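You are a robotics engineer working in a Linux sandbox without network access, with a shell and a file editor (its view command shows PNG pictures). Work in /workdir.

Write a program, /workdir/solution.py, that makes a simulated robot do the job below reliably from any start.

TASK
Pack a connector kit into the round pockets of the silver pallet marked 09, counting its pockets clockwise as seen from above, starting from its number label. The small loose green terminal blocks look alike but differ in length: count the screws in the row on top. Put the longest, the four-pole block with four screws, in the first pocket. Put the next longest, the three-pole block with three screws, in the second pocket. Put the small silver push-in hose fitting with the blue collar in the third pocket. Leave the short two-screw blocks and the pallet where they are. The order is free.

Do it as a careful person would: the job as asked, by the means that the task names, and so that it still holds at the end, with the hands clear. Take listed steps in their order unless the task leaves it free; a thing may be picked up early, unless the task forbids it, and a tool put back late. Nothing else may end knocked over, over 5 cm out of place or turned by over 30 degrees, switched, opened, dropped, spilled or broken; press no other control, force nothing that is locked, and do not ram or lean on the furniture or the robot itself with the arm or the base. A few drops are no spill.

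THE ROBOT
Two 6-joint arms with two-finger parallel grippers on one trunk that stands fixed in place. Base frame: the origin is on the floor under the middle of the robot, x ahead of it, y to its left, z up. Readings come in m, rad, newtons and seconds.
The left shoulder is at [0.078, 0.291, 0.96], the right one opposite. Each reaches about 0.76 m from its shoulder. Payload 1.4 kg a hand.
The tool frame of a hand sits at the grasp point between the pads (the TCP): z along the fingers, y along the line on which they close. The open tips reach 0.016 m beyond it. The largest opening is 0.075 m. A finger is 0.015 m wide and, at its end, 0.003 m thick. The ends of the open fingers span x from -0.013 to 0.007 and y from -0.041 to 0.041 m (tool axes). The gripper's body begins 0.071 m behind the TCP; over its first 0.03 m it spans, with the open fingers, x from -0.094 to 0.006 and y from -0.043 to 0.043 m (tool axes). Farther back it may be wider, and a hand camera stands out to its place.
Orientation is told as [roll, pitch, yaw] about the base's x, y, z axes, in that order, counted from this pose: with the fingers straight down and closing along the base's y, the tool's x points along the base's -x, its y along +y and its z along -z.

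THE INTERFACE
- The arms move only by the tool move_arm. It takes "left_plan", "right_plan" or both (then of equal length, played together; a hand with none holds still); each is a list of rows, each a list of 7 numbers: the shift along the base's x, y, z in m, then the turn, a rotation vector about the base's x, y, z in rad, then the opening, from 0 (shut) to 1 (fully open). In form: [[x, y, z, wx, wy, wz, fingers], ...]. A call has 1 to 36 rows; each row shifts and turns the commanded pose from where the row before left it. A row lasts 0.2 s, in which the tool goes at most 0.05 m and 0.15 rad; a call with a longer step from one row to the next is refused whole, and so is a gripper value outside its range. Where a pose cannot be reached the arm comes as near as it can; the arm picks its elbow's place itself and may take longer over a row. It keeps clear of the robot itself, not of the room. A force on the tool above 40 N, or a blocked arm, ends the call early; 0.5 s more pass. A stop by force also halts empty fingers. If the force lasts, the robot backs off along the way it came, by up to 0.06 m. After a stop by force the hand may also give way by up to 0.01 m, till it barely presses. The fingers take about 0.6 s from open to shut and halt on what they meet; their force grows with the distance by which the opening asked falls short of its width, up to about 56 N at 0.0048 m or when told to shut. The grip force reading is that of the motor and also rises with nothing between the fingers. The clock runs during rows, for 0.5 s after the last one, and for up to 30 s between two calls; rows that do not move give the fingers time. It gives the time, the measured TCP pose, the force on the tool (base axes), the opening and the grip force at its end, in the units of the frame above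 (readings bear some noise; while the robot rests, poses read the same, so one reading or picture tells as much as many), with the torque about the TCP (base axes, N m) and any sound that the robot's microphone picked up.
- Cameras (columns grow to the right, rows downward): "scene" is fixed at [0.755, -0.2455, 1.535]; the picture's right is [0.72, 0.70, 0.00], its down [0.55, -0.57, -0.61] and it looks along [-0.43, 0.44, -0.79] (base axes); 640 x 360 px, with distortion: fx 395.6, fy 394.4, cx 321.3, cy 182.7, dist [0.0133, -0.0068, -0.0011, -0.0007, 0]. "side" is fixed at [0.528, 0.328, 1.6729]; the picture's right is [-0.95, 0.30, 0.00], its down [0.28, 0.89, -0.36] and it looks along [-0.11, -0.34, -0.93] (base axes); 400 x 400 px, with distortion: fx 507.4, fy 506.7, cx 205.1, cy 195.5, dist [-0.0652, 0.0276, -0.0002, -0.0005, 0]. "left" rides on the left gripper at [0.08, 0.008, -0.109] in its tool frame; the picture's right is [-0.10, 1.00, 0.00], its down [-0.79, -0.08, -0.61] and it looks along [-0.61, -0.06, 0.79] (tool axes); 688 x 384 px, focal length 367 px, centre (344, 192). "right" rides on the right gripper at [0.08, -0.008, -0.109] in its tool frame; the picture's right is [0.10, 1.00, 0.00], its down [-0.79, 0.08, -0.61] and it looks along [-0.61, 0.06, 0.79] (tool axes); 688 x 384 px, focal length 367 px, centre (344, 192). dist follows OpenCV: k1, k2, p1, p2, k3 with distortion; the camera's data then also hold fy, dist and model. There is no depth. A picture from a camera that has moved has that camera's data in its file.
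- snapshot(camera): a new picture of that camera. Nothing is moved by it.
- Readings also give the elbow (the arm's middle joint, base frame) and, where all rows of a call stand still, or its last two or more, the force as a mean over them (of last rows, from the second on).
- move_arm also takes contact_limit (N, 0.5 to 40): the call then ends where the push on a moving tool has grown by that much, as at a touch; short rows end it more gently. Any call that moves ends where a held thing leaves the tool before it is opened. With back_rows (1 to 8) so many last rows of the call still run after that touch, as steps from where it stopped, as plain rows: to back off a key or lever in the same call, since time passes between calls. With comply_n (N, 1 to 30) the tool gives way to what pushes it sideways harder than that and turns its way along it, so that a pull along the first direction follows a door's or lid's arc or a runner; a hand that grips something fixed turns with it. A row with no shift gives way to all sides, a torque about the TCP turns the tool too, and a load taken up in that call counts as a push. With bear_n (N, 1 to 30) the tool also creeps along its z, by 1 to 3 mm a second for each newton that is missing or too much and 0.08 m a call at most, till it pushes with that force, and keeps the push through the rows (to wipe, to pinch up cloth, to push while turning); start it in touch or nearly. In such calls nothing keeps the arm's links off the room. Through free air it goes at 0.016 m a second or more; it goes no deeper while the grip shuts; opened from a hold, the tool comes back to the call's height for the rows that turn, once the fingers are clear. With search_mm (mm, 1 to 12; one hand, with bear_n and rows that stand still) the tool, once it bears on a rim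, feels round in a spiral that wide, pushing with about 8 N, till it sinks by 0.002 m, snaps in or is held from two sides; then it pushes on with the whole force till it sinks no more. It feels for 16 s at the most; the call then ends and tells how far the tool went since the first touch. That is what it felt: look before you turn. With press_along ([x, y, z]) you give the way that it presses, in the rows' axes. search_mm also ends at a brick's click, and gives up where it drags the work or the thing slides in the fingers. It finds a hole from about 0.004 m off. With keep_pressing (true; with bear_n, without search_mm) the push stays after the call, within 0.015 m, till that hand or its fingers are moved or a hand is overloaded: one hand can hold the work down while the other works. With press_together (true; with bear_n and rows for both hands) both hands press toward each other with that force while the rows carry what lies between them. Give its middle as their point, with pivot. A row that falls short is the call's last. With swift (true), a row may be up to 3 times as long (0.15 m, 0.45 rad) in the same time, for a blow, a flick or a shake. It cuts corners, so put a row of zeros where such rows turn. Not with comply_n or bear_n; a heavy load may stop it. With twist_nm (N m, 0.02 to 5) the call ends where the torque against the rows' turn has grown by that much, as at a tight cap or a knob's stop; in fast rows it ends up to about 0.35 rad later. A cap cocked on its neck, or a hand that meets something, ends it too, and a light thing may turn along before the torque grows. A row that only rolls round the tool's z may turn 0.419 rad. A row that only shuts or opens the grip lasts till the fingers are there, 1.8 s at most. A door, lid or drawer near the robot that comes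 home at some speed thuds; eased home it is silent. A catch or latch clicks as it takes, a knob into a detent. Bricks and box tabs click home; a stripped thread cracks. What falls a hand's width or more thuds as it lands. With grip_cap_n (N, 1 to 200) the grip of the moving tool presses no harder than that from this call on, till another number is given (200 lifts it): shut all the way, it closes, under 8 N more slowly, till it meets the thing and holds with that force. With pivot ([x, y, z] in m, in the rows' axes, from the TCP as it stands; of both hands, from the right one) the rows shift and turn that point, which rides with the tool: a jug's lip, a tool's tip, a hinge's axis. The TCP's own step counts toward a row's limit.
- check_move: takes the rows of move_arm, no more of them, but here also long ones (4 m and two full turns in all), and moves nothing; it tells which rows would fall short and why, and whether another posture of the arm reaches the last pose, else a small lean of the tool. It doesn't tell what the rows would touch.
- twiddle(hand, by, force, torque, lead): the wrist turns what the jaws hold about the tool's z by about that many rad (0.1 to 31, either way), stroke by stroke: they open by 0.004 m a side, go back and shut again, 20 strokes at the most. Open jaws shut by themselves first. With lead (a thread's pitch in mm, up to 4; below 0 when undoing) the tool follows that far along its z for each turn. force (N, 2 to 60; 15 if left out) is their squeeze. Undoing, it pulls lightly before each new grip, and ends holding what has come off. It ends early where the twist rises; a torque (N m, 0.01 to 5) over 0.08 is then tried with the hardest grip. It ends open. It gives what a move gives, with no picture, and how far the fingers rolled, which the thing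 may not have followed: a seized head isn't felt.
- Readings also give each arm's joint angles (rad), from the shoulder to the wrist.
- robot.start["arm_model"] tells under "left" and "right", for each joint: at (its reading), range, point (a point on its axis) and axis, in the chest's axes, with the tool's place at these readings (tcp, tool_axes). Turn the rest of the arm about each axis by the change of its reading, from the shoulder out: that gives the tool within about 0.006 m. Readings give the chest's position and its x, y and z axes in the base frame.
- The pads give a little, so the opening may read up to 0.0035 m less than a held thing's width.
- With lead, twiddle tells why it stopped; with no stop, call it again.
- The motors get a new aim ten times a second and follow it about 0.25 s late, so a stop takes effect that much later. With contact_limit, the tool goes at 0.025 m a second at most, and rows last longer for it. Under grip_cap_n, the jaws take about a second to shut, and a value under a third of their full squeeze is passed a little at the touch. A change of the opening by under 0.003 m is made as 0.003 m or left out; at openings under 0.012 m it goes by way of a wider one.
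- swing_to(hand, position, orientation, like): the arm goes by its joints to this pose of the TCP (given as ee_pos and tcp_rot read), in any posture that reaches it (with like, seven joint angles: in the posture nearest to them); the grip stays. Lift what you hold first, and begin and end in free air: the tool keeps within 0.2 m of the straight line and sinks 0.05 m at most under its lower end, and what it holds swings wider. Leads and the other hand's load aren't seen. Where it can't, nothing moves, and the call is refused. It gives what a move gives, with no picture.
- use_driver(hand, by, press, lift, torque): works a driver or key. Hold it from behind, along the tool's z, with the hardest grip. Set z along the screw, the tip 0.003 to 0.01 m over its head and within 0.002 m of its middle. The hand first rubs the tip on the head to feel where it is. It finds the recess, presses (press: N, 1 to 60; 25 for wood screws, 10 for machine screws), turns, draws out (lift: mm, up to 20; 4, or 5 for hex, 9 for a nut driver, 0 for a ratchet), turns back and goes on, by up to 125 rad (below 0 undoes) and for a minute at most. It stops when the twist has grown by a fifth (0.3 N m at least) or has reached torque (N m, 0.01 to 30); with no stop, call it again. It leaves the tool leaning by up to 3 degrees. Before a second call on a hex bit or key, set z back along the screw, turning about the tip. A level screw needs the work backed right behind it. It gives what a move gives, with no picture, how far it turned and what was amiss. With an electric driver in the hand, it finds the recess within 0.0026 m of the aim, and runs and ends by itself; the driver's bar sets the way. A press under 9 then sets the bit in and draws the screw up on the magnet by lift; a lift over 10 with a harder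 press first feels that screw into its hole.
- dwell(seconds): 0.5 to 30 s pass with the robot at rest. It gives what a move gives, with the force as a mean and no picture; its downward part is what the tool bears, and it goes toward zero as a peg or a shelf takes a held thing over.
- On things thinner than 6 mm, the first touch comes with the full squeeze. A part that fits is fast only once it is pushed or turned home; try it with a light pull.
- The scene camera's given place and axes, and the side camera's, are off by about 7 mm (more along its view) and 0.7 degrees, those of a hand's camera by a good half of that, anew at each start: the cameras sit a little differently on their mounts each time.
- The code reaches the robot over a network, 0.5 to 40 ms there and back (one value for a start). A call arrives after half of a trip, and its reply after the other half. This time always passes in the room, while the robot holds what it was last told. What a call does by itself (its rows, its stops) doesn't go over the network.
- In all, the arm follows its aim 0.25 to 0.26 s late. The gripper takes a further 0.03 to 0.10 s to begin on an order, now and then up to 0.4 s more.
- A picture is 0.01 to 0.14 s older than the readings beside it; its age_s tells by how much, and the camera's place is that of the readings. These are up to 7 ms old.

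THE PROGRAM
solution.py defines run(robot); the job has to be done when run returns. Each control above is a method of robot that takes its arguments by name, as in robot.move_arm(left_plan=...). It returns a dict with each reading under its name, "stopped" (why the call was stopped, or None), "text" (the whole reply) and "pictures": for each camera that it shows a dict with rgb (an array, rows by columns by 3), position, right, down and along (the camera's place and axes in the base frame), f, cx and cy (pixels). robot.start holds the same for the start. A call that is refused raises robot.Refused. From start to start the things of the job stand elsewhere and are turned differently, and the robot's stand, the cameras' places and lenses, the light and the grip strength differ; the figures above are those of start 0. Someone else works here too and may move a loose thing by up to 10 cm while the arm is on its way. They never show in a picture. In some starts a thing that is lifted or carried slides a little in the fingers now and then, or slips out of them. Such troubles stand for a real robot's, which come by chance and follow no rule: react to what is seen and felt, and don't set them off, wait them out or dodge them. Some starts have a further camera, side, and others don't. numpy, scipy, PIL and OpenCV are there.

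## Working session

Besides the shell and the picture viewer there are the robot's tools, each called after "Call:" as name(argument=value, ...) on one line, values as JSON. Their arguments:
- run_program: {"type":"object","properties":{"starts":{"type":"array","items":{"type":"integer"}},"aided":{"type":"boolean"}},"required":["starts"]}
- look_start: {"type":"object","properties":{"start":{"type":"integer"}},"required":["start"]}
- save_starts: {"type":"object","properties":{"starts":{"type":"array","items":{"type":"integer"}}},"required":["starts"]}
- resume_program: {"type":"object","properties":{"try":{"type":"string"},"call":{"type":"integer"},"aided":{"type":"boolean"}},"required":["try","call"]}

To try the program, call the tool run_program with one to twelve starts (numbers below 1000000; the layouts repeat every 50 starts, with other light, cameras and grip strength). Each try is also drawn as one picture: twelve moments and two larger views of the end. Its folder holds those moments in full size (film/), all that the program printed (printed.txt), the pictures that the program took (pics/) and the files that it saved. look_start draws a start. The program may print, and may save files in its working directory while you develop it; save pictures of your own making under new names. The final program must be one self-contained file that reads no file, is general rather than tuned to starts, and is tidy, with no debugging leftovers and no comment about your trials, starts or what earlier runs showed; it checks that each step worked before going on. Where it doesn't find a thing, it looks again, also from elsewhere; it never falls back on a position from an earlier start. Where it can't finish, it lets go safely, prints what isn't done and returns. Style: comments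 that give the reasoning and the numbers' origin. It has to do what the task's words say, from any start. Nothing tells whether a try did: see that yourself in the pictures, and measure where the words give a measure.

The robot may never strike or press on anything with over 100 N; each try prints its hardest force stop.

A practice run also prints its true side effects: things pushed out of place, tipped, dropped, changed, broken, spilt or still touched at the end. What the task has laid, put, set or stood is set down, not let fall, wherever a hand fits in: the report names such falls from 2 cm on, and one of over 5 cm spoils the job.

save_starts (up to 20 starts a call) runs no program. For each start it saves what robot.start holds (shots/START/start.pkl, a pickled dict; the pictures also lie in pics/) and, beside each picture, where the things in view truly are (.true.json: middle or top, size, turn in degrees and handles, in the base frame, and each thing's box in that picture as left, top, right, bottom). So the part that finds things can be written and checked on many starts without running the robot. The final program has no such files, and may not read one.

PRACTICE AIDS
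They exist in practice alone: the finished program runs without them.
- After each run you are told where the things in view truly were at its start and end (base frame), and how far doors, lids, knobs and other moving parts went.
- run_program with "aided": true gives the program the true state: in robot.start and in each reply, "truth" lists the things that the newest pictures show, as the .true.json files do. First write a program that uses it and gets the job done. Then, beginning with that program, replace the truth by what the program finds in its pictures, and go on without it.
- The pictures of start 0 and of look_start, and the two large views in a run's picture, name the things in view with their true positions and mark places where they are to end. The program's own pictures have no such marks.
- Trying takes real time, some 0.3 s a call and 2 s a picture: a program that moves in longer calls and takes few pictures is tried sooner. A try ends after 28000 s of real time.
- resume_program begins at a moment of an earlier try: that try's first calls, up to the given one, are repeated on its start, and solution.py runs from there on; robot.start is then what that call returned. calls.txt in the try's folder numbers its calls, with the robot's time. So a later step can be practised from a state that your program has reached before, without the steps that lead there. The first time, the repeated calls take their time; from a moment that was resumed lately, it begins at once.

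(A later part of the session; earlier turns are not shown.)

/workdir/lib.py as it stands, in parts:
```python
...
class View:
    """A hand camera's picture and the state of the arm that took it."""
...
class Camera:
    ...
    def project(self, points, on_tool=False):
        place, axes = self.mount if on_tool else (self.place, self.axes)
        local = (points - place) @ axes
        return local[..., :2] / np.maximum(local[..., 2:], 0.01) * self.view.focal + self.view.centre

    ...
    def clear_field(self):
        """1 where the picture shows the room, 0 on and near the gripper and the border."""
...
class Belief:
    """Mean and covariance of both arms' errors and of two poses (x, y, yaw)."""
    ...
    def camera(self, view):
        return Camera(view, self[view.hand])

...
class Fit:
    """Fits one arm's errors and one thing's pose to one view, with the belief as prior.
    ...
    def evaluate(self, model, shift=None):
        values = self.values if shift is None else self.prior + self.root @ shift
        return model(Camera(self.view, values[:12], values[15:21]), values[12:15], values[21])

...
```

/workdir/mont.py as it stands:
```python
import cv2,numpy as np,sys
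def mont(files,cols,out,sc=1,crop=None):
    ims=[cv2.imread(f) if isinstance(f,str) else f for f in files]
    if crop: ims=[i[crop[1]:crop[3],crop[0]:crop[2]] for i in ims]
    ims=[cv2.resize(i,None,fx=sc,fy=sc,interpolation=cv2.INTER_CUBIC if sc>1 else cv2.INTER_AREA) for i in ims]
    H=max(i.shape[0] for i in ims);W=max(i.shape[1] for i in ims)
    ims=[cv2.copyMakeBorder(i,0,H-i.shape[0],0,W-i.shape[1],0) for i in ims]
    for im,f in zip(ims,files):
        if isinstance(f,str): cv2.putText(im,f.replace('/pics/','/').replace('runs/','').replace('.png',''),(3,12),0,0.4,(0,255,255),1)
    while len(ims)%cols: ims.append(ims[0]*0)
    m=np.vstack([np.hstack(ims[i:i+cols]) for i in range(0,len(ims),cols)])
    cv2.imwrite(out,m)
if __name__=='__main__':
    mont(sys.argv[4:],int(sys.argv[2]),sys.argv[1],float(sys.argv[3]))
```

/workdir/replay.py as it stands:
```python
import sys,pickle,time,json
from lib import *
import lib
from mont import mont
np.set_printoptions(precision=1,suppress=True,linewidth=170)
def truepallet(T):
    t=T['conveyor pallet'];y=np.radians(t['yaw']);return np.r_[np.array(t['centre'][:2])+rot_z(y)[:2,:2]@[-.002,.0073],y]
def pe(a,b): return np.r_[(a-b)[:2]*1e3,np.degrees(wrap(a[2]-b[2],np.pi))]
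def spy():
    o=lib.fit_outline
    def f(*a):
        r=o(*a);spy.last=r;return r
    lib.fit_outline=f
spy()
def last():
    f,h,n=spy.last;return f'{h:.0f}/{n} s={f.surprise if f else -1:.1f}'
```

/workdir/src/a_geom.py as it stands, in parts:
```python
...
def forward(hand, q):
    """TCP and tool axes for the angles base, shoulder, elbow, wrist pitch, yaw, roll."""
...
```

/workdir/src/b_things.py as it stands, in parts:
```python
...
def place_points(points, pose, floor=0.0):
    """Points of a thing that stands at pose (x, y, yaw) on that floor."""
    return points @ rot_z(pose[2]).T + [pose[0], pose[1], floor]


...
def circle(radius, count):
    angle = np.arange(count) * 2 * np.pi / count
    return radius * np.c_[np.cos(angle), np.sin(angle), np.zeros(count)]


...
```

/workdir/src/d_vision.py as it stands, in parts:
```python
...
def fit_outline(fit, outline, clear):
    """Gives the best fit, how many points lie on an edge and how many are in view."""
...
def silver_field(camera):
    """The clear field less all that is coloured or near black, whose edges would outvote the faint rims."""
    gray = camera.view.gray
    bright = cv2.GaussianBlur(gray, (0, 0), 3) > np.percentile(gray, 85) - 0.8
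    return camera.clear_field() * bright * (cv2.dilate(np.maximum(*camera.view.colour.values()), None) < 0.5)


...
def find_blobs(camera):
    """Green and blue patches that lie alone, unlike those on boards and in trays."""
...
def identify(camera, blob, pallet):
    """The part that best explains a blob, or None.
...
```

Call:
run_program(starts=[0,15,17], aided=true)

```text
start 0: the program ran to its end; ended at 187 s after 106 calls; force stops 0; side effects: none; picture: runs/010_start0/film.png
truly, at the start (base frame, m): four-pole terminal block middle [0.586, -0.06, 0.787], turned -90.0 degrees; front right pocket of pallet nine top [0.557, 0.213, 0.811], turned 73.0 degrees; three-pole terminal block middle [0.496, -0.04, 0.787], turned -90.0 degrees; front left pocket of pallet nine top [0.537, 0.145, 0.811], turned 73.0 degrees; push-in fitting middle [0.473, -0.078, 0.79], turned 90.0 degrees; rear left pocket of pallet nine top [0.423, 0.179, 0.811], turned 73.0 degrees; conveyor pallet middle [0.498, 0.196, 0.797], turned 73.0 degrees; two-pole terminal block middle [0.576, -0.13, 0.787], turned -90.0 degrees; capacitor middle [0.692, 0.152, 0.796], turned -87.0 degrees
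truly, at the end (base frame, m): four-pole terminal block middle [0.554, 0.215, 0.818], turned -100.0 degrees; front right pocket of pallet nine top [0.557, 0.213, 0.811], turned 73.0 degrees; three-pole terminal block middle [0.532, 0.149, 0.818], turned -107.0 degrees; front left pocket of pallet nine top [0.537, 0.145, 0.811], turned 73.0 degrees; push-in fitting middle [0.422, 0.18, 0.821], turned 133.0 degrees; rear left pocket of pallet nine top [0.423, 0.179, 0.811], turned 73.0 degrees; conveyor pallet middle [0.498, 0.196, 0.797], turned 73.0 degrees; coil spring middle [0.694, -0.43, 0.792], turned -70.0 degrees
The kit is packed.
t=186.8 calls=106 pics=31 cpu=6

start 15: the program ran to its end; ended at 247 s after 140 calls; force stops 0; side effects: none; picture: runs/010_start15/film.png
truly, at the start (base frame, m): four-pole terminal block middle [0.686, -0.01, 0.787], turned -90.0 degrees; front right pocket of pallet nine top [0.65, 0.215, 0.811], turned 71.0 degrees; three-pole terminal block middle [0.596, 0.01, 0.787], turned -90.0 degrees; front left pocket of pallet nine top [0.627, 0.149, 0.811], turned 71.0 degrees; push-in fitting middle [0.676, -0.106, 0.79], turned -175.0 degrees; rear left pocket of pallet nine top [0.514, 0.187, 0.811], turned 71.0 degrees; conveyor pallet middle [0.59, 0.2, 0.797], turned 71.0 degrees
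truly, at the end (base frame, m): four-pole terminal block middle [0.647, 0.217, 0.818], turned -99.0 degrees; front right pocket of pallet nine top [0.65, 0.215, 0.811], turned 71.0 degrees; three-pole terminal block middle [0.623, 0.151, 0.818], turned -105.0 degrees; front left pocket of pallet nine top [0.627, 0.149, 0.811], turned 71.0 degrees; push-in fitting middle [0.517, 0.187, 0.821], turned -163.0 degrees; rear left pocket of pallet nine top [0.514, 0.187, 0.811], turned 71.0 degrees; conveyor pallet middle [0.59, 0.2, 0.797], turned 71.0 degrees
The kit is packed.
t=247.2 calls=140 pics=39 cpu=10

start 17: the program ran to its end; ended at 649 s after 387 calls; force stops 0; side effects: none; picture: runs/010_start17/film.png
truly, at the start (base frame, m): four-pole terminal block middle [0.686, -0.06, 0.787], turned -90.0 degrees; front right pocket of pallet nine top [0.653, 0.244, 0.811], turned 180.0 degrees; three-pole terminal block middle [0.596, -0.04, 0.787], turned -90.0 degrees; front left pocket of pallet nine top [0.723, 0.244, 0.811], turned 180.0 degrees; push-in fitting middle [0.577, -0.168, 0.79], turned 153.0 degrees; rear left pocket of pallet nine top [0.723, 0.125, 0.811], turned 180.0 degrees; conveyor pallet middle [0.686, 0.192, 0.797], turned 180.0 degrees
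truly, at the end (base frame, m): four-pole terminal block middle [0.686, -0.06, 0.787], turned -90.0 degrees; front right pocket of pallet nine top [0.653, 0.244, 0.811], turned 180.0 degrees; three-pole terminal block middle [0.596, -0.04, 0.787], turned -90.0 degrees; front left pocket of pallet nine top [0.723, 0.244, 0.811], turned 180.0 degrees; push-in fitting middle [0.568, 0.017, 0.79], turned 167.0 degrees; rear left pocket of pallet nine top [0.723, 0.125, 0.811], turned 180.0 degrees; conveyor pallet middle [0.686, 0.192, 0.797], turned 180.0 degrees
Setback: the pallet is not where it was.
Setback: the pallet is not where it was.
Setback: the fitting is not where it was.
Setback: the fitting is not where it was.
Setback: the fitting is not where it was.
Setback: the fitting is not where it was.
Setback: the fitting is not where it was.
Setback: the fitting is not where it was.
Setback: the fitting is not where it was.
Setback: the fitting is not where it was.
Setback: the fitting is not where it was.
Setback: the fitting is not where it was.
Setback: the fitting is not where it was.
Setback: the fitting is not where it was.
Setback: the fitting is not where it was.
Setback: the fitting is not where it was.
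Setback: the fitting is not where it was.
Setback: the fitting is not where it was.
Setback: the fitting is not where it was.
Setback: the fitting is not where it was.
Setback: the fitting is not where it was.
Setback: the fitting is not where it was.
Setback: the fitting is not where it was.
Not done, as too many setbacks: fitting, three-pole block, four-pole block.
t=648.7 calls=387 pics=134 cpu=42
```

```bash
cd /workdir && cut -c1-190 runs/010_start17/log.txt | grep -v SNAP | sed -n '1,135p'
```

```text
   4.0 r to [ 300.  -470.  1000.   -34.4   11.5] err [-0.5 -0.4  0.1 -0.1  0.2]
   6.8 l to [ 369.9  183.7 1057.8  -19.2   15. ] err [ 1.6 -1.2 -0.9  0.   0.2]
   6.8  fingers True 41/43 s=1.2 [-0.5  2.1  2.7  3.8 -1.2 -2. ]
  10.0 l to [550.7 192.5 976.  -11.4  21. ] err [-1.5  0.9  0.1  0.1 -0.2]
  10.0  pallet True 137/141 s=1.0 [694.4 179.7 177.6]
  10.0  label 1.04
  11.4 l to [562.  196.6 976.4 -10.7  24. ] err [-0.9  1.9 -2.6  0.1 -0.1]
  11.4  pallet True 138/141 s=0.8 [694.5 180.  177.7]
  11.4  seen thr(597,-42,0°,0,d40) fou(686,-65,0°,0,d45) two(673,-135,-5°,0,d50) two(837,88,35°,0,d48) | kept
  14.2 l to [601.6 146.7 915.   15.1  33. ] err [ 3.  -0.7  1.6  0.1  0.6]
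  14.2  pallet True 126/139 s=1.6 [695.8 184.5 179.6]
  14.2  seen two(829,138,85°,0,d39) two(841,98,45°,0,d40) | kept thr(597,-42,0°,0,d40) fou(686,-65,0°,0,d45) two(673,-135,-5°,0,d50)
  18.0 l to [616.  232.8 920.  -36.1  30. ] err [-0.7 -0.1  1.   0.  -0.3]
  18.0  pallet True 130/132 s=0.9 [695.9 185.  179.7]
  18.0  seen thr(606,-42,0°,0,d41) two(841,96,30°,0,d43) fou(696,-63,0°,0,d45) two(686,-133,-5°,0,d51) fit(584,-169,25°,0,d52) | kept
  20.8 l to [638.7 187.2 887.5 -10.3  33. ] err [ 3.4 -1.1  3.5  0.   0.7]
  20.8  pallet True 105/109 s=1.3 [695.9 185.5 179.8]
  20.8  seen fou(697,-60,0°,0,d36) two?(827,246,-180°,0,d34) two(842,99,40°,0,d37) | kept thr(606,-42,0°,0,d41) two(686,-133,-5°,0,d51) fit(584,-169,25°,0,d52)
  27.0 l to [ 300.   470.  1000.    34.4   11.5] err [-0.1 -0.7  1.8 -0.2  0.2]
  34.6 r to [550.8  84.7 927.4  37.4  42. ] err [-1.4  1.4  0.1  0.  -0.1]
  34.6  fingers True 39/44 s=1.4 [ 1.  -0.2 -0.8 -5.5 -5.9  0.8]
  34.6  pallet True 75/97 s=1.3 [694.4 178.2 179. ]
  34.6  seen two(840,91,25°,0,d43) | kept thr(606,-42,0°,0,d41) two(686,-133,-5°,0,d51) fit(584,-169,25°,0,d52) fou(697,-60,0°,0,d36)
  37.7 r to [583.6 -19.9 950.2  62.8  42. ] err [-0.6 -0.7  0.2 -0.1 -0.1]
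  37.7  pallet True 98/124 s=1.7 [694.3 177.9 179.2]
  37.7  seen two(836,90,20°,0,d43) | kept thr(606,-42,0°,0,d41) two(686,-133,-5°,0,d51) fit(584,-169,25°,0,d52) fou(697,-60,0°,0,d36)
  42.0 r to [434.9 134.6 966.6  11.2  42. ] err [-0.9  0.6  0.2  0.2 -0.2]
  42.0  pallet True 95/122 s=2.0 [694.3 178.4 179.4]
  42.0  seen fou(696,-68,5°,0,d47) two(840,90,-165°,0,d58) two(837,130,-135°,0,d57) fitF(749,140,5°,35,d49) fit(717,199,30°,35,d45) | kept thr(606,-42,0°,0,d41) two(686,-133,-5°,0,d51) fit(5
  45.0 r to [538.1  70.7 933.3  37.   42. ] err [-0.7 -0.6 -0.5 -0.1 -0.4]
  45.0  pallet True 88/110 s=0.6 [694.3 178.5 179.4]
  45.0  seen two(836,91,-155°,0,d45) | kept thr(606,-42,0°,0,d41) two(686,-133,-5°,0,d51) fit(584,-169,25°,0,d52) fou(696,-68,5°,0,d47)
  45.0 PLAN fit(584,-169,25°,0,d52) ('left', 'right') ('left', 'cost 8.8 pitch 56 twist -67', array([728.5, 119. , 811. ]))
  53.2 r to [ 300.  -470.  1000.   -34.4   11.5] err [-1.   0.1 -0.6  0.1 -0.4]
  61.0 l to [ 500.1 -144.   861.8  -21.8   42. ] err [-1.2 -0.1  1.4 -0.  -0. ]
  61.0  seen thr(606,-47,0°,0,d25) fou(694,-68,-180°,0,d33) two?(690,-139,-5°,0,d33) fit(585,-177,65°,0,d24) | kept two(836,91,-155°,0,d45)
  61.0  part True s=0.1 e=0.12 n=24 bias=0.1 fit(585,-177,65°,0,d24) rel [90.8  1.5 82.8]
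  64.0 l to [ 537.  -103.3  861.8  -62.3   42. ] err [0.2 1.  1.1 0.  0.1]
  64.0  part True s=1.3 e=0.09 n=24 bias=0.2 fit(580,-175,65°,0,d24) rel [83.6  3.9 81.4]
  64.0 PLAN fit(580,-175,65°,0,d24) ['left'] ('left', 'cost 8.8 pitch 56 twist -107', array([728.5, 118.9, 811. ]))
  67.1 l gap 30.4 -> 30.0 z 857.2
  69.4 l to [ 574.1 -169.7  827.2  -42.4   56. ] err [ 1.6 -2.   5.4  0.   0.9]
  69.4  part True s=0.9 e=0.16 n=24 bias=-0.2 fit(579,-174,65°,0,d24) rel [ 3.7  0.7 51.9]
  71.4 l   app [ 573.9 -169.2  815.2] err [ 0.7 -0.8  2.1]
  71.4  part True s=0.5 e=0.22 n=24 bias=-0.4 fit(579,-174,64°,0,d24) rel [ 5.9  0.9 37.3]
  73.0 l   app [ 573.9 -169.1  806.2] err [ 0.6 -1.   1.3]
  73.0  part True s=1.2 e=0.30 n=24 bias=-0.8 fit(580,-175,63°,0,d24) rel [ 6.6  0.9 27.6]
  74.6 l   app [ 574.4 -169.4  800.2] err [-0.1 -1.2 -0.6]
  75.9 l   LOW [ 574.4 -169.4  799.2] err [-0.1 -1.2 -0.4] [1.9 0.9]
  78.1 l gap 0.0 -> 11.5 z 797.8
  79.8 l to [ 573.6 -169.2  811.8  -42.2   56.9] err [-0.9  0.4 -3.6  0.  -0.1]
  86.2 l to [721.1 120.9 847.8 -15.2  56. ] err [-0.5 -0.5  0.5 -0.4 -0.1]
  86.2  pallet False 18/31 s=2.0 [694.3 178.5 179.4]
  88.1 l to [721.1 120.9 889.8 -15.2  56. ] err [-1.5  0.4 -5.1 -0.1 -0.6]
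  95.8 l to [ 574.3 -169.3  812.8  -44.4   56. ] err [-1.2  0.1  0.8 -0.1 -0.2]
  97.1 l   app [ 574.3 -169.3  808.8] err [ 0.2 -1.1 -0.3]
  98.5 l   app [ 574.3 -169.3  802.8] err [ 0.7 -1.6  1.8]
  99.8 l   app [ 574.3 -169.3  797.3] err [ 1.7 -1.5  4.9]
 101.1 l   app [ 574.3 -169.3  797.3] err [ 3.9 -1.9  4.8]
 102.5 l   app [ 574.3 -169.3  797.3] err [ 4.9 -2.1  4.1]
 104.2 l   LOW [ 574.3 -169.3  797.3] err [ 3.2 -2.   5. ] [-0.8  2.6]
 105.5 l gap 20.4 -> 20.3 z 794.8
 108.1 l to [ 570.6 -168.7  822.8  -45.2   56.4] err [-0.6  0.6 -3.9  0.1 -0.4]
 110.6 l to [ 570.  -168.   846.9  -45.2   56. ] err [-0.8  1.  -3.5 -0.2 -0.4]
 110.6 RECOVERED
 110.6 PLAN fit?(581,-178,62°,0,d24) ('left', 'right') ('left', 'cost 8.8 pitch 56 twist -105', array([728.5, 118.9, 811. ]))
 113.3 l to [ 496.9 -152.4  861.8  -22.5   42. ] err [-0.8  1.7 -3.2 -0.2 -0.4]
 114.6  seen thr(602,-46,0°,0,d25) fou(688,-67,-180°,0,d33) two(683,-137,0°,0,d32) fit(584,-180,65°,0,d24) | kept two(836,91,-155°,0,d45)
 114.6  part True s=0.2 e=0.08 n=24 bias=-0.2 fit(584,-180,65°,0,d24) rel [91.1  7.3 81.6]
 117.5 l to [ 536.5 -106.5  861.8  -62.6   42. ] err [ 0.1  0.9  1.2  0.2 -0.1]
 117.5  part True s=0.6 e=0.10 n=24 bias=0.1 fit(582,-180,65°,0,d24) rel [85.9  5.8 82.9]
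 117.5 PLAN fit(582,-180,65°,0,d24) ['left'] ('left', 'cost 8.8 pitch 56 twist -108', array([728.6, 118.9, 811. ]))
 120.6 l gap 30.4 -> 30.7 z 857.8
 123.0 l to [ 576.4 -174.5  827.2  -42.6   56. ] err [ 1.5 -0.3  3.8  0.   0.5]
 123.0  part True s=0.5 e=0.18 n=24 bias=-0.3 fit(582,-180,65°,0,d24) rel [ 5.5 -0.5 50.9]
 124.8 l   app [ 576.4 -174.6  815.2] err [ 0.8 -0.2  1.9]
 124.8  part True s=0.4 e=0.25 n=24 bias=-0.3 fit(582,-180,65°,0,d24) rel [ 6.1  0.4 37.3]
 126.3 l   app [ 576.5 -174.8  806.2] err [-0.2 -0.4  1.2]
 126.3  part True s=1.0 e=0.27 n=24 bias=-0.7 fit(582,-180,65°,0,d24) rel [ 7.   0.7 27.7]
 127.7 l   app [ 576.9 -175.1  800.2] err [-1.2 -0.5 -2. ]
 129.1 l   LOW [ 576.9 -175.1  799.2] err [-1.1 -0.6 -0.9] [-0.2  0.5]
 131.0 l gap 0.0 -> 11.5 z 799.7
 132.8 l to [ 576.9 -176.2  813.7  -42.6   57.3] err [-1.1  1.7 -4.3  0.2 -0.5]
 139.1 l to [720.2 121.2 847.3 -15.2  56. ] err [-1.1  1.2 -0.7 -0.6 -0.3]
 139.1  pallet False 18/34 s=2.5 [694.4 178.4 179.4]
 141.0 l to [720.2 121.2 889.3 -15.2  56. ] err [-0.9  0.1 -3.2  0.  -0.6]
 148.7 l to [ 576.  -174.3  812.3  -42.3   56. ] err [-0.9 -0.   1.6 -0.4 -0.2]
 150.0 l   app [ 576.  -174.3  808.3] err [-1.4 -0.8  0.3]
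 151.4 l   app [ 576.  -174.3  802.3] err [-0.3 -0.7 -1.6]
 152.5 l   app [ 576.  -174.3  796.8] err [ 1.1 -0.9  3.9]
 153.8 l   app [ 576.  -174.3  796.8] err [ 2.5 -1.1  3.5]
 155.4 l   LOW [ 576.  -174.3  796.8] err [ 2.8 -1.2  4. ] [-0.5  0.5]
 156.7 l gap 20.4 -> 20.3 z 800.2
 159.3 l to [ 576.7 -176.7  828.2  -42.9   56.4] err [-1.8  0.5 -2.7 -0.1 -0.2]
 161.8 l to [ 574.9 -176.2  853.5  -43.    56.1] err [-0.9  1.7 -3.7 -0.2 -0.3]
 161.8 RECOVERED
 161.8 PLAN fit?(584,-183,65°,0,d24) ('left', 'right') ('right', 'cost 11.0 pitch 30 twist -52', array([570.,  15., 780.]))
 171.3 l to [ 300.   470.  1000.    34.4   11.5] err [-1.4  1.7 -1.1 -0.2 -0.4]
 176.5 r to [ 565.9 -172.6  860.8   -7.5   15. ] err [-2.  -0.4  1.2  0.2 -0.1]
 176.5  seen thr(598,-48,0°,0,d24) two(677,-137,0°,0,d27) fou?(686,-68,-5°,0,d30) two(823,83,20°,0,d47) fit(582,-182,30°,0,d20) | kept
 176.5  part True s=0.3 e=0.10 n=24 bias=0.2 fit(582,-182,30°,0,d20) rel [18.  -5.7 82. ]
 179.4 r to [ 561.5 -185.2  860.8   32.8   15. ] err [-5.9 -1.7 -3.2 -0.2 -1. ]
 179.4  part True s=0.8 e=0.08 n=24 bias=0.4 fit(582,-182,30°,0,d20) rel [25.1 -9.4 77.7]
 179.4 PLAN fit(582,-182,30°,0,d20) ['right'] ('right', 'cost 11.0 pitch 30 twist -18', array([570.,  15., 780.]))
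 182.3 r gap 30.4 -> 31.0 z 860.0
 184.4 r to [ 578.  -182.7  829.9   12.8   30. ] err [-1.5  1.2 -1.8  0.1 -0.3]
 184.4  part True s=0.6 e=0.13 n=24 bias=0.2 fit(582,-182,30°,0,d20) rel [ 4.8 -1.1 48.3]
 186.0 r   app [ 578.2 -182.7  817.9] err [1.  1.6 8. ]
 186.0  part True s=0.5 e=0.14 n=24 bias=0.2 fit(582,-182,30°,0,d20) rel [ 2.6 -1.3 46.2]
 188.0 r   app [ 578.2 -182.6  808.9] err [1.3 1.6 5.7]
 188.0  part True s=0.9 e=0.11 n=24 bias=-0.0 fit(583,-182,30°,0,d20) rel [ 2.1 -1.3 34.8]
 189.8 r   app [ 578.4 -182.5  802.9] err [1.1 1.6 0.4]
 191.2 r   LOW [ 578.4 -182.5  801.9] err [-0.1  1.6  0.4] [0.6 1.2]
 193.1 r gap 0.0 -> 11.2 z 802.2
 194.8 r to [ 577.9 -181.   816.2   12.8   31.2] err [-1.4 -1.3 -2.5 -0.1 -0.2]
 199.0 r to [565.7  14.1 820.3  11.3  30. ] err [-2.2  0.8  0.2  0.1 -0. ]
 200.5 r   app [565.7  14.1 812.3] err [-1.2  1.3  3.2]
 202.1 r   app [565.7  14.1 806.3] err [1.5 2.5 2.4]
 203.6 r   app [565.7  14.1 800.8] err [3.5 3.  2.6]
 204.9 r   app [565.7  14.1 800.8] err [3.  2.9 2.3]
 206.3 r   app [565.7  14.1 800.8] err [2.7 2.7 2.1]
 207.6 r   app [565.7  14.1 800.8] err [2.6 2.4 2.3]
 209.1 r   LOW [565.7  14.1 800.8] err [0.5 0.4 2.8] [0.1 2.8]
 210.5 r gap 20.4 -> 20.3 z 799.1
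 213.0 r to [559.5   7.4 827.1  11.2  30.7] err [-2.4  0.  -4.1  0.2 -0.4]
 213.0 PLAN fit?(570,15,29°,0,d20) ('left', 'right') ('left', 'cost 7.6 pitch 52 twist -58', array([728.6, 119. , 811. ]))
 220.3 r to [ 300.  -470.  1000.   -34.4   11.5] err [-1.9 -0.  -0.9 -0.1 -0.3]
 226.7 l to [539.7  12.3 857.   -9.1  24. ] err [-1.3  1.8  0.   0.  -0.1]
 228.2  pallet True 49/60 s=1.5 [694.2 178.9 179.4]
 228.2  seen thr(604,-44,0°,0,d24) fou(694,-65,5°,0,d32) fit(573,13,0°,0,d20) | kept two(677,-137,0°,0,d27) two(823,83,20°,0,d47)
 228.2  part True s=0.2 e=0.06 n=24 bias=-0.2 fit(573,13,-0°,0,d20) rel [32.7  4.3 78.4]
 231.4 l to [547.9  30.7 857.  -49.2  24. ] err [-1.5  1.8  0.2  0.1 -0.1]
 231.4  pallet True 22/24 s=1.3 [694.4 178.7 179.4]
 231.4  part True s=0.9 e=0.10 n=24 bias=0.5 fit(574,13,-0°,0,d20) rel [31.7  7.8 77.2]
 231.4 PLAN fit(574,13,-0°,0,d20) ['left'] ('left', 'cost 7.6 pitch 52 twist -29', array([728.5, 119.1, 811. ]))
```

```bash
cd /workdir && cut -c1-190 runs/010_start17/log.txt | sed -n '160,200p'; grep -n SNAP runs/010_start17/log.txt | sed -n '12,18p' | cut -c1-120; ls runs/010_start17/pics/*.png | sed -n '16,22p'
```

```text
 228.2  seen thr(604,-44,0°,0,d24) fou(694,-65,5°,0,d32) fit(573,13,0°,0,d20) | kept two(677,-137,0°,0,d27) two(823,83,20°,0,d47)
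 228.2  part True s=0.2 e=0.06 n=24 bias=-0.2 fit(573,13,-0°,0,d20) rel [32.7  4.3 78.4]
 231.4 l to [547.9  30.7 857.  -49.2  24. ] err [-1.5  1.8  0.2  0.1 -0.1]
 231.4 SNAP 118 left four[686. -60. 787.] thre[596. -40. 787.] push[568.  17. 790.]
 231.4  pallet True 22/24 s=1.3 [694.4 178.7 179.4]
 231.4  part True s=0.9 e=0.10 n=24 bias=0.5 fit(574,13,-0°,0,d20) rel [31.7  7.8 77.2]
 231.4 PLAN fit(574,13,-0°,0,d20) ['left'] ('left', 'cost 7.6 pitch 52 twist -29', array([728.5, 119.1, 811. ]))
 234.7 l gap 30.4 -> 30.0 z 853.5
 237.3 l to [567.8  16.5 827.8 -29.2  52. ] err [-3.   2.1 -4.2 -0.1 -0.7]
 237.3 SNAP 121 left four[686. -60. 787.] thre[596. -40. 787.] push[568.  17. 790.]
 237.3  part True s=0.5 e=0.15 n=24 bias=-0.1 fit(574,13,-0°,0,d20) rel [10.   0.1 43.6]
 238.9 l   app [567.9  16.6 815.8] err [-0.4 -0.7 10.3]
 238.9 SNAP 123 left four[686. -60. 787.] thre[596. -40. 787.] push[568.  17. 790.]
 238.9  part True s=0.4 e=0.14 n=24 bias=-0.1 fit(574,13,-0°,0,d20) rel [ 6.5  1.  46.3]
 240.8 l   app [567.9  16.6 806.8] err [ 3.5 -1.1  4.9]
 240.8 SNAP 125 left four[686. -60. 787.] thre[596. -40. 787.] push[568.  17. 790.]
 240.8  part False s=25.0 e=1.84 n=24 bias=-6.8 fit(574,13,-0°,0,d20) rel [ 2.8  1.4 31.7]
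 243.4 l to [570.4  14.  839.8 -29.3  52.7] err [-1.2 -0.5 -1.7 -0.2  0. ]
 243.4 RECOVERED
 243.4 PLAN fit(574,13,-0°,0,d20) ('left', 'right') ('left', 'cost 7.6 pitch 52 twist -29', array([728.6, 119. , 811. ]))
 246.5 l to [543.5   9.9 857.   -9.1  24. ] err [-0.2  1.3  2.8  0.   0. ]
 247.8 SNAP 129 left four[686. -60. 787.] thre[596. -40. 787.] push[568.  17. 790.]
 247.8  pallet True 44/56 s=2.1 [694.4 178.7 179.4]
 247.8  seen thr(606,-43,0°,0,d24) fou(697,-64,5°,0,d32) fit(575,15,45°,0,d19) | kept two(677,-137,0°,0,d27) two(823,83,20°,0,d47)
 247.8  part True s=0.2 e=0.08 n=24 bias=-0.2 fit(575,15,45°,0,d19) rel [30.7  8.8 77.9]
 251.0 l to [549.7  31.8 857.  -49.   24. ] err [-1.3  0.7  0.7 -0.1  0. ]
 251.0 SNAP 131 left four[686. -60. 787.] thre[596. -40. 787.] push[568.  17. 790.]
 251.0  pallet True 22/26 s=1.5 [694.4 178.6 179.4]
 251.0  part True s=2.0 e=0.11 n=24 bias=0.5 fit(575,14,45°,0,d19) rel [30.   7.1 77.1]
 251.0 PLAN fit(575,14,45°,0,d19) ['left'] ('left', 'cost 7.6 pitch 52 twist -74', array([728.7, 118.8, 811. ]))
 254.4 l gap 30.4 -> 30.5 z 851.7
 256.9 l to [568.3  17.3 827.8 -29.1  52. ] err [-2.7  1.4 -3.6 -0.3 -0.5]
 256.9 SNAP 134 left four[686. -60. 787.] thre[596. -40. 787.] push[568.  17. 790.]
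 256.9  part True s=0.4 e=0.13 n=24 bias=-0.2 fit(574,14,45°,0,d19) rel [ 9.3  0.1 44.3]
 258.5 l   app [568.2  17.3 815.8] err [-0.2 -0.3 10.5]
 258.5 SNAP 136 left four[686. -60. 787.] thre[596. -40. 787.] push[568.  17. 790.]
 258.5  part True s=0.6 e=0.15 n=24 bias=-0.1 fit(574,14,44°,0,d19) rel [ 6.6  0.3 46.4]
 260.5 l   app [568.2  17.2 806.8] err [ 3.7 -0.6  5.7]
 260.5 SNAP 138 left four[686. -60. 787.] thre[596. -40. 787.] push[568.  17. 790.]
 260.5  part False s=25.5 e=1.93 n=24 bias=-6.8 fit(574,14,44°,0,d19) rel [ 2.7  0.8 32.7]
 263.1 l to [571.2  14.9 840.6 -29.3  53.1] err [-1.4 -0.4 -1.1 -0.2 -0.1]
50:  64.0 SNAP 29 left four[686. -60. 787.] thre[596. -40. 787.] push[ 577. -168.  790.]
55:  69.4 SNAP 32 left four[686. -60. 787.] thre[596. -40. 787.] push[ 577. -168.  790.]
58:  71.4 SNAP 34 left four[686. -60. 787.] thre[596. -40. 787.] push[ 577. -168.  790.]
61:  73.0 SNAP 36 left four[686. -60. 787.] thre[596. -40. 787.] push[ 577. -168.  790.]
68:  86.2 SNAP 42 left four[686. -60. 787.] thre[596. -40. 787.] push[723. 125. 841.]
71:  88.1 SNAP 44 left four[686. -60. 787.] thre[596. -40. 787.] push[722. 125. 876.]
85: 114.6 SNAP 58 left four[686. -60. 787.] thre[596. -40. 787.] push[ 580. -174.  790.]
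runs/010_start17/pics/037_left.png
runs/010_start17/pics/041_left.png
runs/010_start17/pics/043_left.png
runs/010_start17/pics/046_left.png
runs/010_start17/pics/054_left.png
runs/010_start17/pics/056_left.png
runs/010_start17/pics/074_left.png
```

```bash
cd /workdir && cat >> replay.py <<'E'
import glob,os
def pics(run): return [f for f in sorted(glob.glob(f'runs/{run}/pics/*.png')) if not os.path.basename(f).startswith('000_')]
def picof(run,n):
    L=pickle.load(open(f'runs/{run}/log.pkl','rb'));i=[l['n'] for l in L].index(n);return pics(run)[i],L[i]
def load(run,n):
    f,l=picof(run,n);j=json.load(open(f[:-4]+'.json'))
    return f,l,j
E
python3 - <<'E'
from replay import *
f,l,j=load('010_start17',42);print(f,j)
mont([picof('010_start17',n)[0] for n in (42,44,123,125)],2,'v/m.png',1.0)
E
```

```text
runs/010_start17/pics/054_left.png {'position': [0.5921, 0.1768, 0.8449], 'right': [0.3402, 0.9353, 0.098], 'down': [-0.0679, -0.0794, 0.9946], 'along': [0.9379, -0.345, 0.0365], 'f': 367.2, 'cx': 344.0, 'cy': 192.0, 'age_s': 0.045}
```

View /workdir/v/m.png

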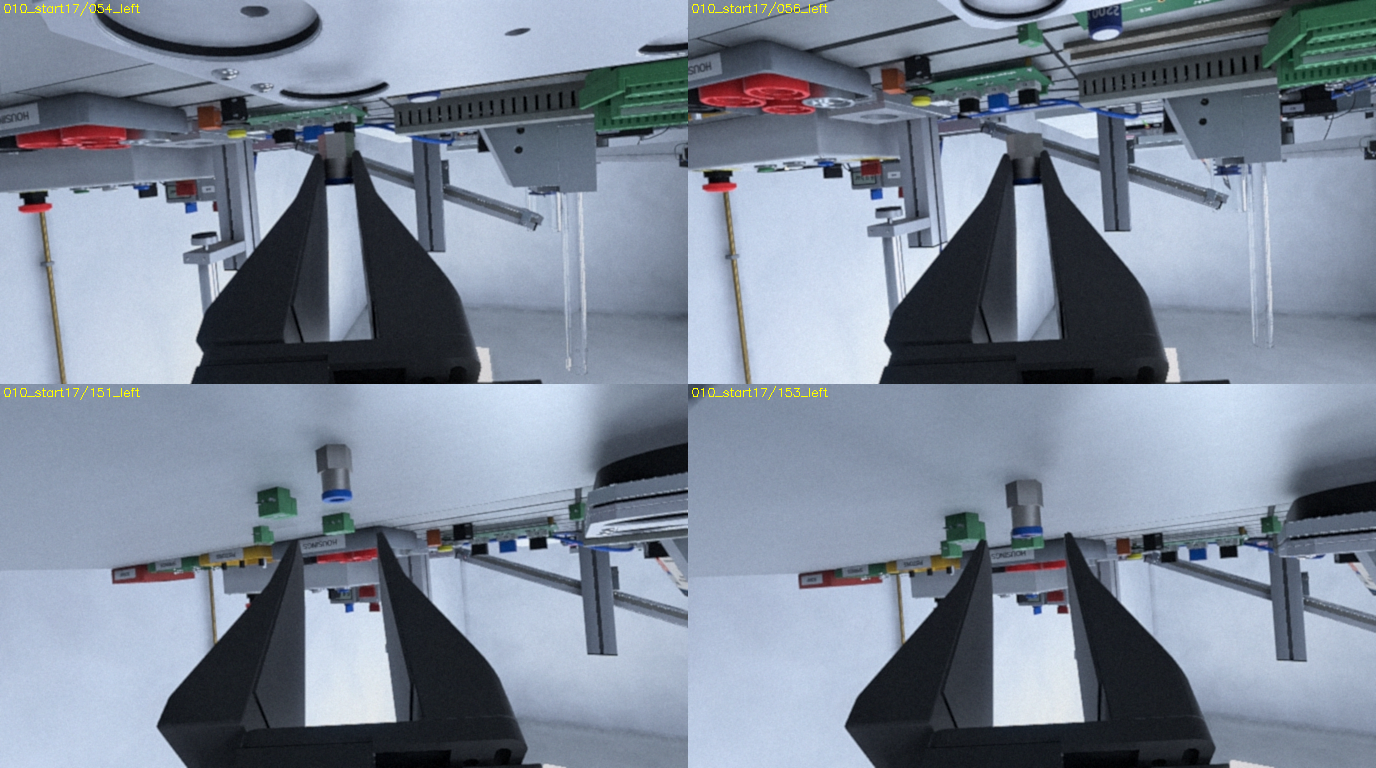

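```bash
cd /workdir && cat >> replay.py <<'E'
def state(run,n):
    f,l,j=load(run,n);j['rgb']=cv2.imread(f)[...,::-1].copy()
    for k in ('position','right','down','along'): j[k]=np.array(j[k])
    b=Belief();b.mean=l['mean'].copy();b.cov=l['cov'].copy()
    return b,View(l['hand'],j,l['play'],l['gap']),l
def draw(run,n,fit,outline,out):
    im=cv2.resize(cv2.imread(picof(run,n)[0]),None,fx=2,fy=2,interpolation=cv2.INTER_CUBIC)
    for p in fit.evaluate(outline)[0]: cv2.circle(im,tuple(((p+.25)*2).round().clip(-9999,9999).astype(int).tolist()),2,(0,0,255),-1)
    cv2.imwrite(out,im)
def held(run): 
    return [l['n'] for l in pickle.load(open(f'runs/{run}/log.pkl','rb')) if l['gap']<.0215 and l['gap']>.005]
E
cat > t21.py <<'E'
from replay import *
for run in sys.argv[1:]:
  for n in held(run):
    b,v,l=state(run,n);c=b.camera(v);s=f'{run} {n} pitch {np.degrees(np.arccos(-forward(v.hand,v.q)[1][2,2])):.0f}'
    for m in (silver_field(c),c.clear_field()):
        f,h,k=lib.fit_outline(Fit(b,v,'pallet'),rim_outline,m);s+=' | '+last()
    w=[]
    for d in ([.015,0,0],[0,.015,0],[-.02,-.02,0],[.05,.02,0],[0,-.07,0],[-.04,0.04,0]):
        b2=copy.deepcopy(b);b2.mean[24:27]+=d;f,h,k=lib.fit_outline(Fit(b2,v,'pallet'),rim_outline,b2.camera(v).clear_field());w.append(last())
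    print(s,' || moved:',' '.join(w))
E
python3 t21.py 010_start17 010_start15 010_start0; grep -v SNAP runs/010_start15/log.txt | grep -E "PLAN|app|LOW|gap" | cut -c1-130
```

```text
010_start17 42 pitch 55 | 18/31 s=2.0 | 61/72 s=4.0  || moved: 26/82 s=5.8 9/63 s=4.3 16/73 s=4.9 24/86 s=6.8 23/104 s=2.7 2/36 s=2.5
010_start17 44 pitch 54 | 0/0 s=-1.0 | 13/13 s=1.3  || moved: 14/15 s=6.1 0/11 s=1.1 2/14 s=2.2 11/43 s=5.2 7/44 s=4.3 0/0 s=-1.0
010_start17 73 pitch 54 | 18/34 s=2.5 | 62/77 s=4.1  || moved: 25/90 s=5.9 18/73 s=6.1 30/77 s=7.4 37/88 s=6.4 34/114 s=6.1 3/36 s=4.2
010_start17 75 pitch 54 | 0/0 s=-1.0 | 12/12 s=1.5  || moved: 13/13 s=5.9 0/0 s=-1.0 0/0 s=-1.0 13/43 s=4.9 10/48 s=6.0 0/0 s=-1.0
010_start15 64 pitch 29 | 38/44 s=2.1 | 64/72 s=2.2  || moved: 24/72 s=6.5 4/72 s=2.5 5/72 s=3.3 11/67 s=2.6 5/64 s=3.4 2/38 s=2.7
010_start15 90 pitch 34 | 27/34 s=0.8 | 55/72 s=1.1  || moved: 14/72 s=4.4 10/72 s=2.7 7/72 s=3.2 24/78 s=2.7 8/71 s=2.6 3/54 s=3.3
010_start15 123 pitch 51 | 35/60 s=2.7 | 101/144 s=3.0  || moved: 45/144 s=4.6 42/144 s=5.9 33/144 s=6.9 47/144 s=5.2 22/91 s=4.3 18/141 s=3.0
010_start15 125 pitch 51 | 23/37 s=3.1 | 75/113 s=3.5  || moved: 34/117 s=5.4 44/122 s=7.2 16/72 s=2.5 22/144 s=4.0 10/34 s=4.5 13/128 s=4.7
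010_start0 44 pitch 45 | 22/35 s=0.7 | 59/72 s=1.2  || moved: 30/72 s=5.8 9/72 s=3.5 5/72 s=2.0 20/98 s=2.9 24/57 s=5.6 5/72 s=2.5
010_start0 70 pitch 23 | 39/46 s=1.1 | 48/67 s=1.2  || moved: 10/65 s=4.4 11/70 s=3.4 6/69 s=3.5 15/71 s=2.4 7/57 s=3.0 4/41 s=2.1
010_start0 96 pitch 23 | 69/78 s=1.3 | 90/111 s=1.9  || moved: 28/111 s=4.7 14/114 s=2.7 10/101 s=2.5 16/97 s=3.1 7/83 s=3.5 9/100 s=2.1
  41.5 PLAN fou(700,-22,0°,0,d41) ('left', 'right') ('right', 'cost 12.5 pitch 54 twist 10', array([540.,  -0., 780.]))
  48.9 PLAN fou(697,-21,-2°,0,d21) ['right'] ('right', 'cost 12.5 pitch 54 twist 10', array([540.,  -0., 780.]))
  52.3 r gap 41.1 -> 40.1 z 850.8
  56.9 r   app [690.  -22.  815.5] err [-0.9  2.1  4.1]
  58.7 r   app [690.7 -21.6 806.5] err [-1.6  1.3 -3.9]
  59.9 r   app [691.3 -21.5 800.5] err [ 0.3  2.5 -0.5]
  61.3 r   LOW [691.3 -21.5 799.5] err [1.5 2.5 3.3] [0.1 0.1]
  63.4 r gap 0.0 -> 19.4 z 802.9
  70.2 r   app [534.1  -0.  812.8] err [-0.3  1.2  4.9]
  71.8 r   app [534.1  -0.  806.8] err [ 2.3  3.4 11.3]
  73.7 r   app [534.1  -0.  801.3] err [-0.6  1.   1.1]
  75.1 r   LOW [534.1  -0.  801.3] err [-0.5  0.8  1.3] [0.1 1.2]
  76.4 r gap 31.1 -> 31.5 z 802.6
  79.0 PLAN fou?(540,1,-10°,0,d21) ('left', 'right') ('left', 'cost 3.7 pitch 32 twist 0', array([662.8, 204.7, 811. ]))
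  95.2 PLAN fou(541,1,3°,0,d21) ['left'] ('left', 'cost 3.7 pitch 32 twist 0', array([662.4, 205.2, 811. ]))
  98.1 l gap 38.3 -> 38.2 z 849.8
 103.3 l   app [536.8   1.6 817.8] err [-0.7 -1.7  2.9]
 105.1 l   app [537.1   1.5 808.8] err [-0.7 -1.7  0.5]
 106.5 l   app [537.4   1.5 802.8] err [ 0.2 -2.9 -0.1]
 107.9 l   LOW [537.4   1.5 801.8] err [-0.3 -2.1  0.3] [0.7 0.3]
 110.0 l gap 0.0 -> 19.6 z 799.6
 118.5 l   app [657.9 205.4 843.1] err [-0.6  0.2  3.6]
 120.0 l   app [657.9 205.4 837.1] err [0.6 0.6 0.6]
 121.3 l   app [657.9 205.4 831.6] err [ 0.8  0.7 -2.6]
 122.7 l   LOW [657.9 205.4 831.6] err [ 1.   0.7 -2.3] [-0.3 -0.5]
 124.0 l gap 28.3 -> 28.6 z 830.3
 131.1 PLAN thr(609,1,0°,0,d26) ('left', 'right') ('left', 'cost 4.5 pitch 38 twist 0', array([639.1, 139.3, 811. ]))
 137.9 PLAN thr(609,-1,-0°,0,d21) ['left'] ('left', 'cost 4.5 pitch 38 twist 0', array([639.2, 139.2, 811. ]))
 141.5 l gap 33.2 -> 32.8 z 847.1
 146.2 l   app [604.1  -1.5 817.5] err [ 0.  -0.8  6.1]
 148.1 l   app [604.6  -1.6 808.5] err [ 0.4 -1.3  1. ]
 149.5 l   app [605.   -1.7 802.5] err [-1.2 -0.4 -0.9]
 150.8 l   LOW [605.   -1.7 801.5] err [-1.1 -0.5  0.1] [0.2 0.2]
 153.0 l gap 0.0 -> 14.6 z 801.2
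 159.8 l   app [633.  140.8 842.5] err [-1.2  0.4  6.6]
 161.6 l   app [633.  140.8 836.5] err [ 2.   0.3 11.3]
 163.5 l   app [633.  140.8 831. ] err [0.7 0.4 1. ]
 164.8 l   LOW [633.  140.8 831. ] err [0.7 0.4 1. ] [0.1 0.1]
 166.2 l gap 23.2 -> 23.6 z 831.8
 186.8 PLAN thr(663,207,-5°,31,d50) ('left', 'right') None
 186.8 PLAN fit(682,-116,-115°,0,d21) ('left', 'right') ('right', 'cost 7.6 pitch 52 twist 161', array([527.8, 179.2, 811. ]))
 194.1 PLAN fit(685,-116,-0°,0,d19) ['right'] ('right', 'cost 7.6 pitch 52 twist 32', array([527.8, 179.3, 811. ]))
 197.5 r gap 30.4 -> 31.9 z 845.6
 200.7 r   app [ 677.9 -120.1  815.8] err [0.6 1.  8.3]
 202.7 r   app [ 677.8 -120.1  806.8] err [ 4.  -0.3 10.3]
 204.7 r   app [ 677.8 -120.1  800.8] err [0.2 1.2 1.3]
 205.9 r   app [ 677.8 -120.1  799.8] err [-0.3  1.1 -0.6]
 207.2 r   LOW [ 677.8 -120.1  799.8] err [-0.2  1.1 -0.5] [-0.6  1.1]
 209.4 r gap 0.0 -> 11.5 z 798.5
 222.5 r   app [522.6 173.7 840.3] err [-3.2 -0.9 -5.8]
 223.7 r   app [522.6 173.7 834.3] err [ 2.6 -0.9  3.4]
 225.2 r   app [522.6 173.7 828.8] err [ 1.  -1.   2.1]
 226.4 r   app [522.6 173.7 828.8] err [ 2.7 -1.1  2.1]
 227.5 r   app [522.6 173.7 828.8] err [ 3.6 -1.4  1.7]
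 228.9 r   app [522.6 173.7 828.8] err [ 3.3 -1.4  1.6]
 230.4 r   LOW [522.6 173.7 828.8] err [ 0.8 -1.2  2.2] [-0.5  1.4]
 231.8 r gap 20.4 -> 20.5 z 825.8
```

```bash
cd /workdir && awk '$1>=124 && $1<=195' runs/010_start15/log.txt | grep -E "seen|SNAP|PLAN|pallet" | cut -c1-230; awk '$1>=232' runs/010_start15/log.txt | cut -c1-230
```

```text
 131.1 SNAP 73 left four[647. 217. 818.] thre[596.  10. 787.] push[ 676. -106.  790.]
 131.1  pallet True 122/122 s=1.4 [595.2 192.1  70.2]
 131.1  seen fou(661,207,170°,31,d32) two(844,135,55°,0,d50) | kept two(685,-91,0°,0,d21) fit(682,-116,-115°,0,d21) fit?(685,168,40°,0,d28) thr(609,1,0°,0,d26)
 131.1 PLAN thr(609,1,0°,0,d26) ('left', 'right') ('left', 'cost 4.5 pitch 38 twist 0', array([639.1, 139.3, 811. ]))
 134.9 SNAP 75 left four[647. 217. 818.] thre[596.  10. 787.] push[ 676. -106.  790.]
 134.9  pallet False 7/17 s=0.8 [595.2 192.1  70.2]
 134.9  seen thr(610,-1,0°,0,d21) two(853,137,25°,0,d45) | kept two(685,-91,0°,0,d21) fit(682,-116,-115°,0,d21) fit?(685,168,40°,0,d28) fou(661,207,170°,31,d32)
 137.9 SNAP 77 left four[647. 217. 818.] thre[596.  10. 787.] push[ 676. -106.  790.]
 137.9 PLAN thr(609,-1,-0°,0,d21) ['left'] ('left', 'cost 4.5 pitch 38 twist 0', array([639.2, 139.2, 811. ]))
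 144.6 SNAP 80 left four[647. 217. 818.] thre[596.  10. 787.] push[ 676. -106.  790.]
 146.2 SNAP 82 left four[647. 217. 818.] thre[596.  10. 787.] push[ 676. -106.  790.]
 148.1 SNAP 84 left four[647. 217. 818.] thre[596.  10. 787.] push[ 676. -106.  790.]
 158.3 SNAP 90 left four[647. 217. 818.] thre[618. 152. 831.] push[ 676. -106.  790.]
 158.3  pallet True 27/34 s=0.8 [595.4 191.8  70.2]
 172.8 SNAP 99 left four[647. 217. 818.] thre[623. 151. 818.] push[ 676. -106.  790.]
 172.8  pallet True 104/105 s=1.4 [595.3 192.   70.2]
 172.8  seen twoF(665,131,135°,0,d36) fou(664,207,-10°,31,d32) two(845,136,55°,0,d49) | kept two(685,-91,0°,0,d21) fit(682,-116,-115°,0,d21) fit?(685,168,40°,0,d28)
 184.6 SNAP 103 right four[647. 217. 818.] thre[623. 151. 818.] push[ 676. -106.  790.]
 184.6  pallet True 62/72 s=2.0 [595.3 192.   70.3]
 184.6  seen two?(830,-408,155°,0,d58) | kept two(685,-91,0°,0,d21) fit(682,-116,-115°,0,d21) fit?(685,168,40°,0,d28) twoF(665,131,135°,0,d36) fou(664,207,-10°,31,d32) two(845,136,55°,0,d49)
 186.8 SNAP 105 right four[647. 217. 818.] thre[623. 151. 818.] push[ 676. -106.  790.]
 186.8  pallet True 50/52 s=1.2 [595.3 192.   70.3]
 186.8  seen two(638,141,-10°,31,d44) thr(663,207,-5°,31,d50) | kept two(685,-91,0°,0,d21) fit(682,-116,-115°,0,d21) fit?(685,168,40°,0,d28) two(845,136,55°,0,d49) two?(830,-408,155°,0,d58)
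 186.8 PLAN thr(663,207,-5°,31,d50) ('left', 'right') None
 186.8 PLAN fit(682,-116,-115°,0,d21) ('left', 'right') ('right', 'cost 7.6 pitch 52 twist 161', array([527.8, 179.2, 811. ]))
 191.2 SNAP 107 right four[647. 217. 818.] thre[623. 151. 818.] push[ 676. -106.  790.]
 191.2  seen two(690,-90,0°,0,d20) two(855,140,25°,0,d43) fit(687,-117,0°,0,d19) | kept fit?(685,168,40°,0,d28) two?(830,-408,155°,0,d58) two(638,141,-10°,31,d44) thr(663,207,-5°,31,d50)
 194.1 SNAP 109 right four[647. 217. 818.] thre[623. 151. 818.] push[ 676. -106.  790.]
 194.1  pallet True 27/40 s=1.1 [595.3 192.   70.3]
 194.1 PLAN fit(685,-116,-0°,0,d19) ['right'] ('right', 'cost 7.6 pitch 52 twist 32', array([527.8, 179.3, 811. ]))
 234.3 r to [520.5 169.8 853.8  45.   52.1] err [-0.7  0.6 -1.6  0.3 -0. ]
 236.2 r to [510.1 124.4 904.2  42.6  39. ] err [ 1.1 -0.9 -1.7 -0.3 -0.4]
 238.2 SNAP 138 right four[647. 217. 818.] thre[623. 151. 818.] push[517. 187. 821.]
 238.2  pallet True 102/104 s=1.6 [595.2 191.8  70.2]
 238.2  seen thr(638,142,-15°,31,d27) two(842,134,-155°,0,d46) fou(665,208,-10°,31,d32) fit(530,180,25°,31,d21) | kept fit?(685,168,40°,0,d28) two?(830,-408,155°,0,d58) two(690,-90,0°,0,d20)
 247.2 r to [ 300.  -470.  1000.   -34.4   11.5] err [ 1.   0.9 -0.1  0.2 -0.3]
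```

```bash
cd /workdir && grep -n "fit?(685" runs/010_start15/log.txt | head -1 | cut -c1-200; cat > t22.py <<'E'
from replay import *
run=sys.argv[1];ims=[]
for n in map(int,sys.argv[2:]):
    b,v,l=state(run,n);c=b.camera(v);im=cv2.imread(picof(run,n)[0]);big=[]
    for bl in find_blobs(c):
        p=identify(c,bl,b['pallet']);x,y=bl.centre.round().astype(int)
        if p is None: continue
        pad=cv2.copyMakeBorder(im,40,40,40,40,cv2.BORDER_CONSTANT)
        cr=cv2.resize(pad[y+15:y+65,x+15:x+65],None,fx=5,fy=5,interpolation=cv2.INTER_CUBIC)
        st=cv2.copyMakeBorder(v.colour[bl.colour],40,40,40,40,cv2.BORDER_CONSTANT)[y+15:y+65,x+15:x+65]
        m=cv2.resize(st,None,fx=5,fy=5,interpolation=cv2.INTER_LINEAR)>.4
        cv2.drawContours(cr,cv2.findContours(np.uint8(m),cv2.RETR_LIST,cv2.CHAIN_APPROX_NONE)[0],-1,(0,255,255),1)
        px=(c.project(place_points(p.shape.painted,p.pose,p.floor))-[x-25,y-25]+.5)*5-.5
        cv2.polylines(cr,[cv2.convexHull(px.round().astype(np.int32))],True,(0,0,255),1)
        cv2.putText(cr,f"{n} {p.shape.name[:4]}{'F'*p.shape.fallen} z{p.floor*1e3-780:.0f} d{p.distance*100:.0f} pk{st.max():.1f}",(2,14),0,.5,(0,0,0),3)
        cv2.putText(cr,f"{n} {p.shape.name[:4]}{'F'*p.shape.fallen} z{p.floor*1e3-780:.0f} d{p.distance*100:.0f} pk{st.max():.1f}",(2,14),0,.5,(255,255,255),1);ims.append(cr)
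while len(ims)%6: ims.append(np.zeros_like(ims[0]))
cv2.imwrite('v/m.png',np.vstack([np.hstack(ims[i:i+6]) for i in range(0,len(ims),6)]))
E
grep -B3 "fit?(685" runs/010_start15/log.txt | head -4 | cut -c1-100;  python3 t22.py 010_start15 73 99 105 138
```

```text
47:  45.9  seen two(685,-91,0°,0,d21) fou(696,-21,0°,0,d21) two?(840,132,30°,0,d38) fit(682,-116,-115°,0,d21) fit?(685,168,40°,0,d28) | kept thr(616,12,0°,0,d34)
  45.9 r to [632.1 -17.6 849.7   3.5  42. ] err [ 0.7 -0.3  1.1  0.1  0. ]
  45.9 SNAP 26 right four[686. -10. 787.] thre[596.  10. 787.] push[ 676. -106.  790.]
  45.9  pallet False 0/5 s=0.6 [595.3 192.3  70.3]
  45.9  seen two(685,-91,0°,0,d21) fou(696,-21,0°,0,d21) two?(840,132,30°,0,d38) fit(682,-116,-115°,
```

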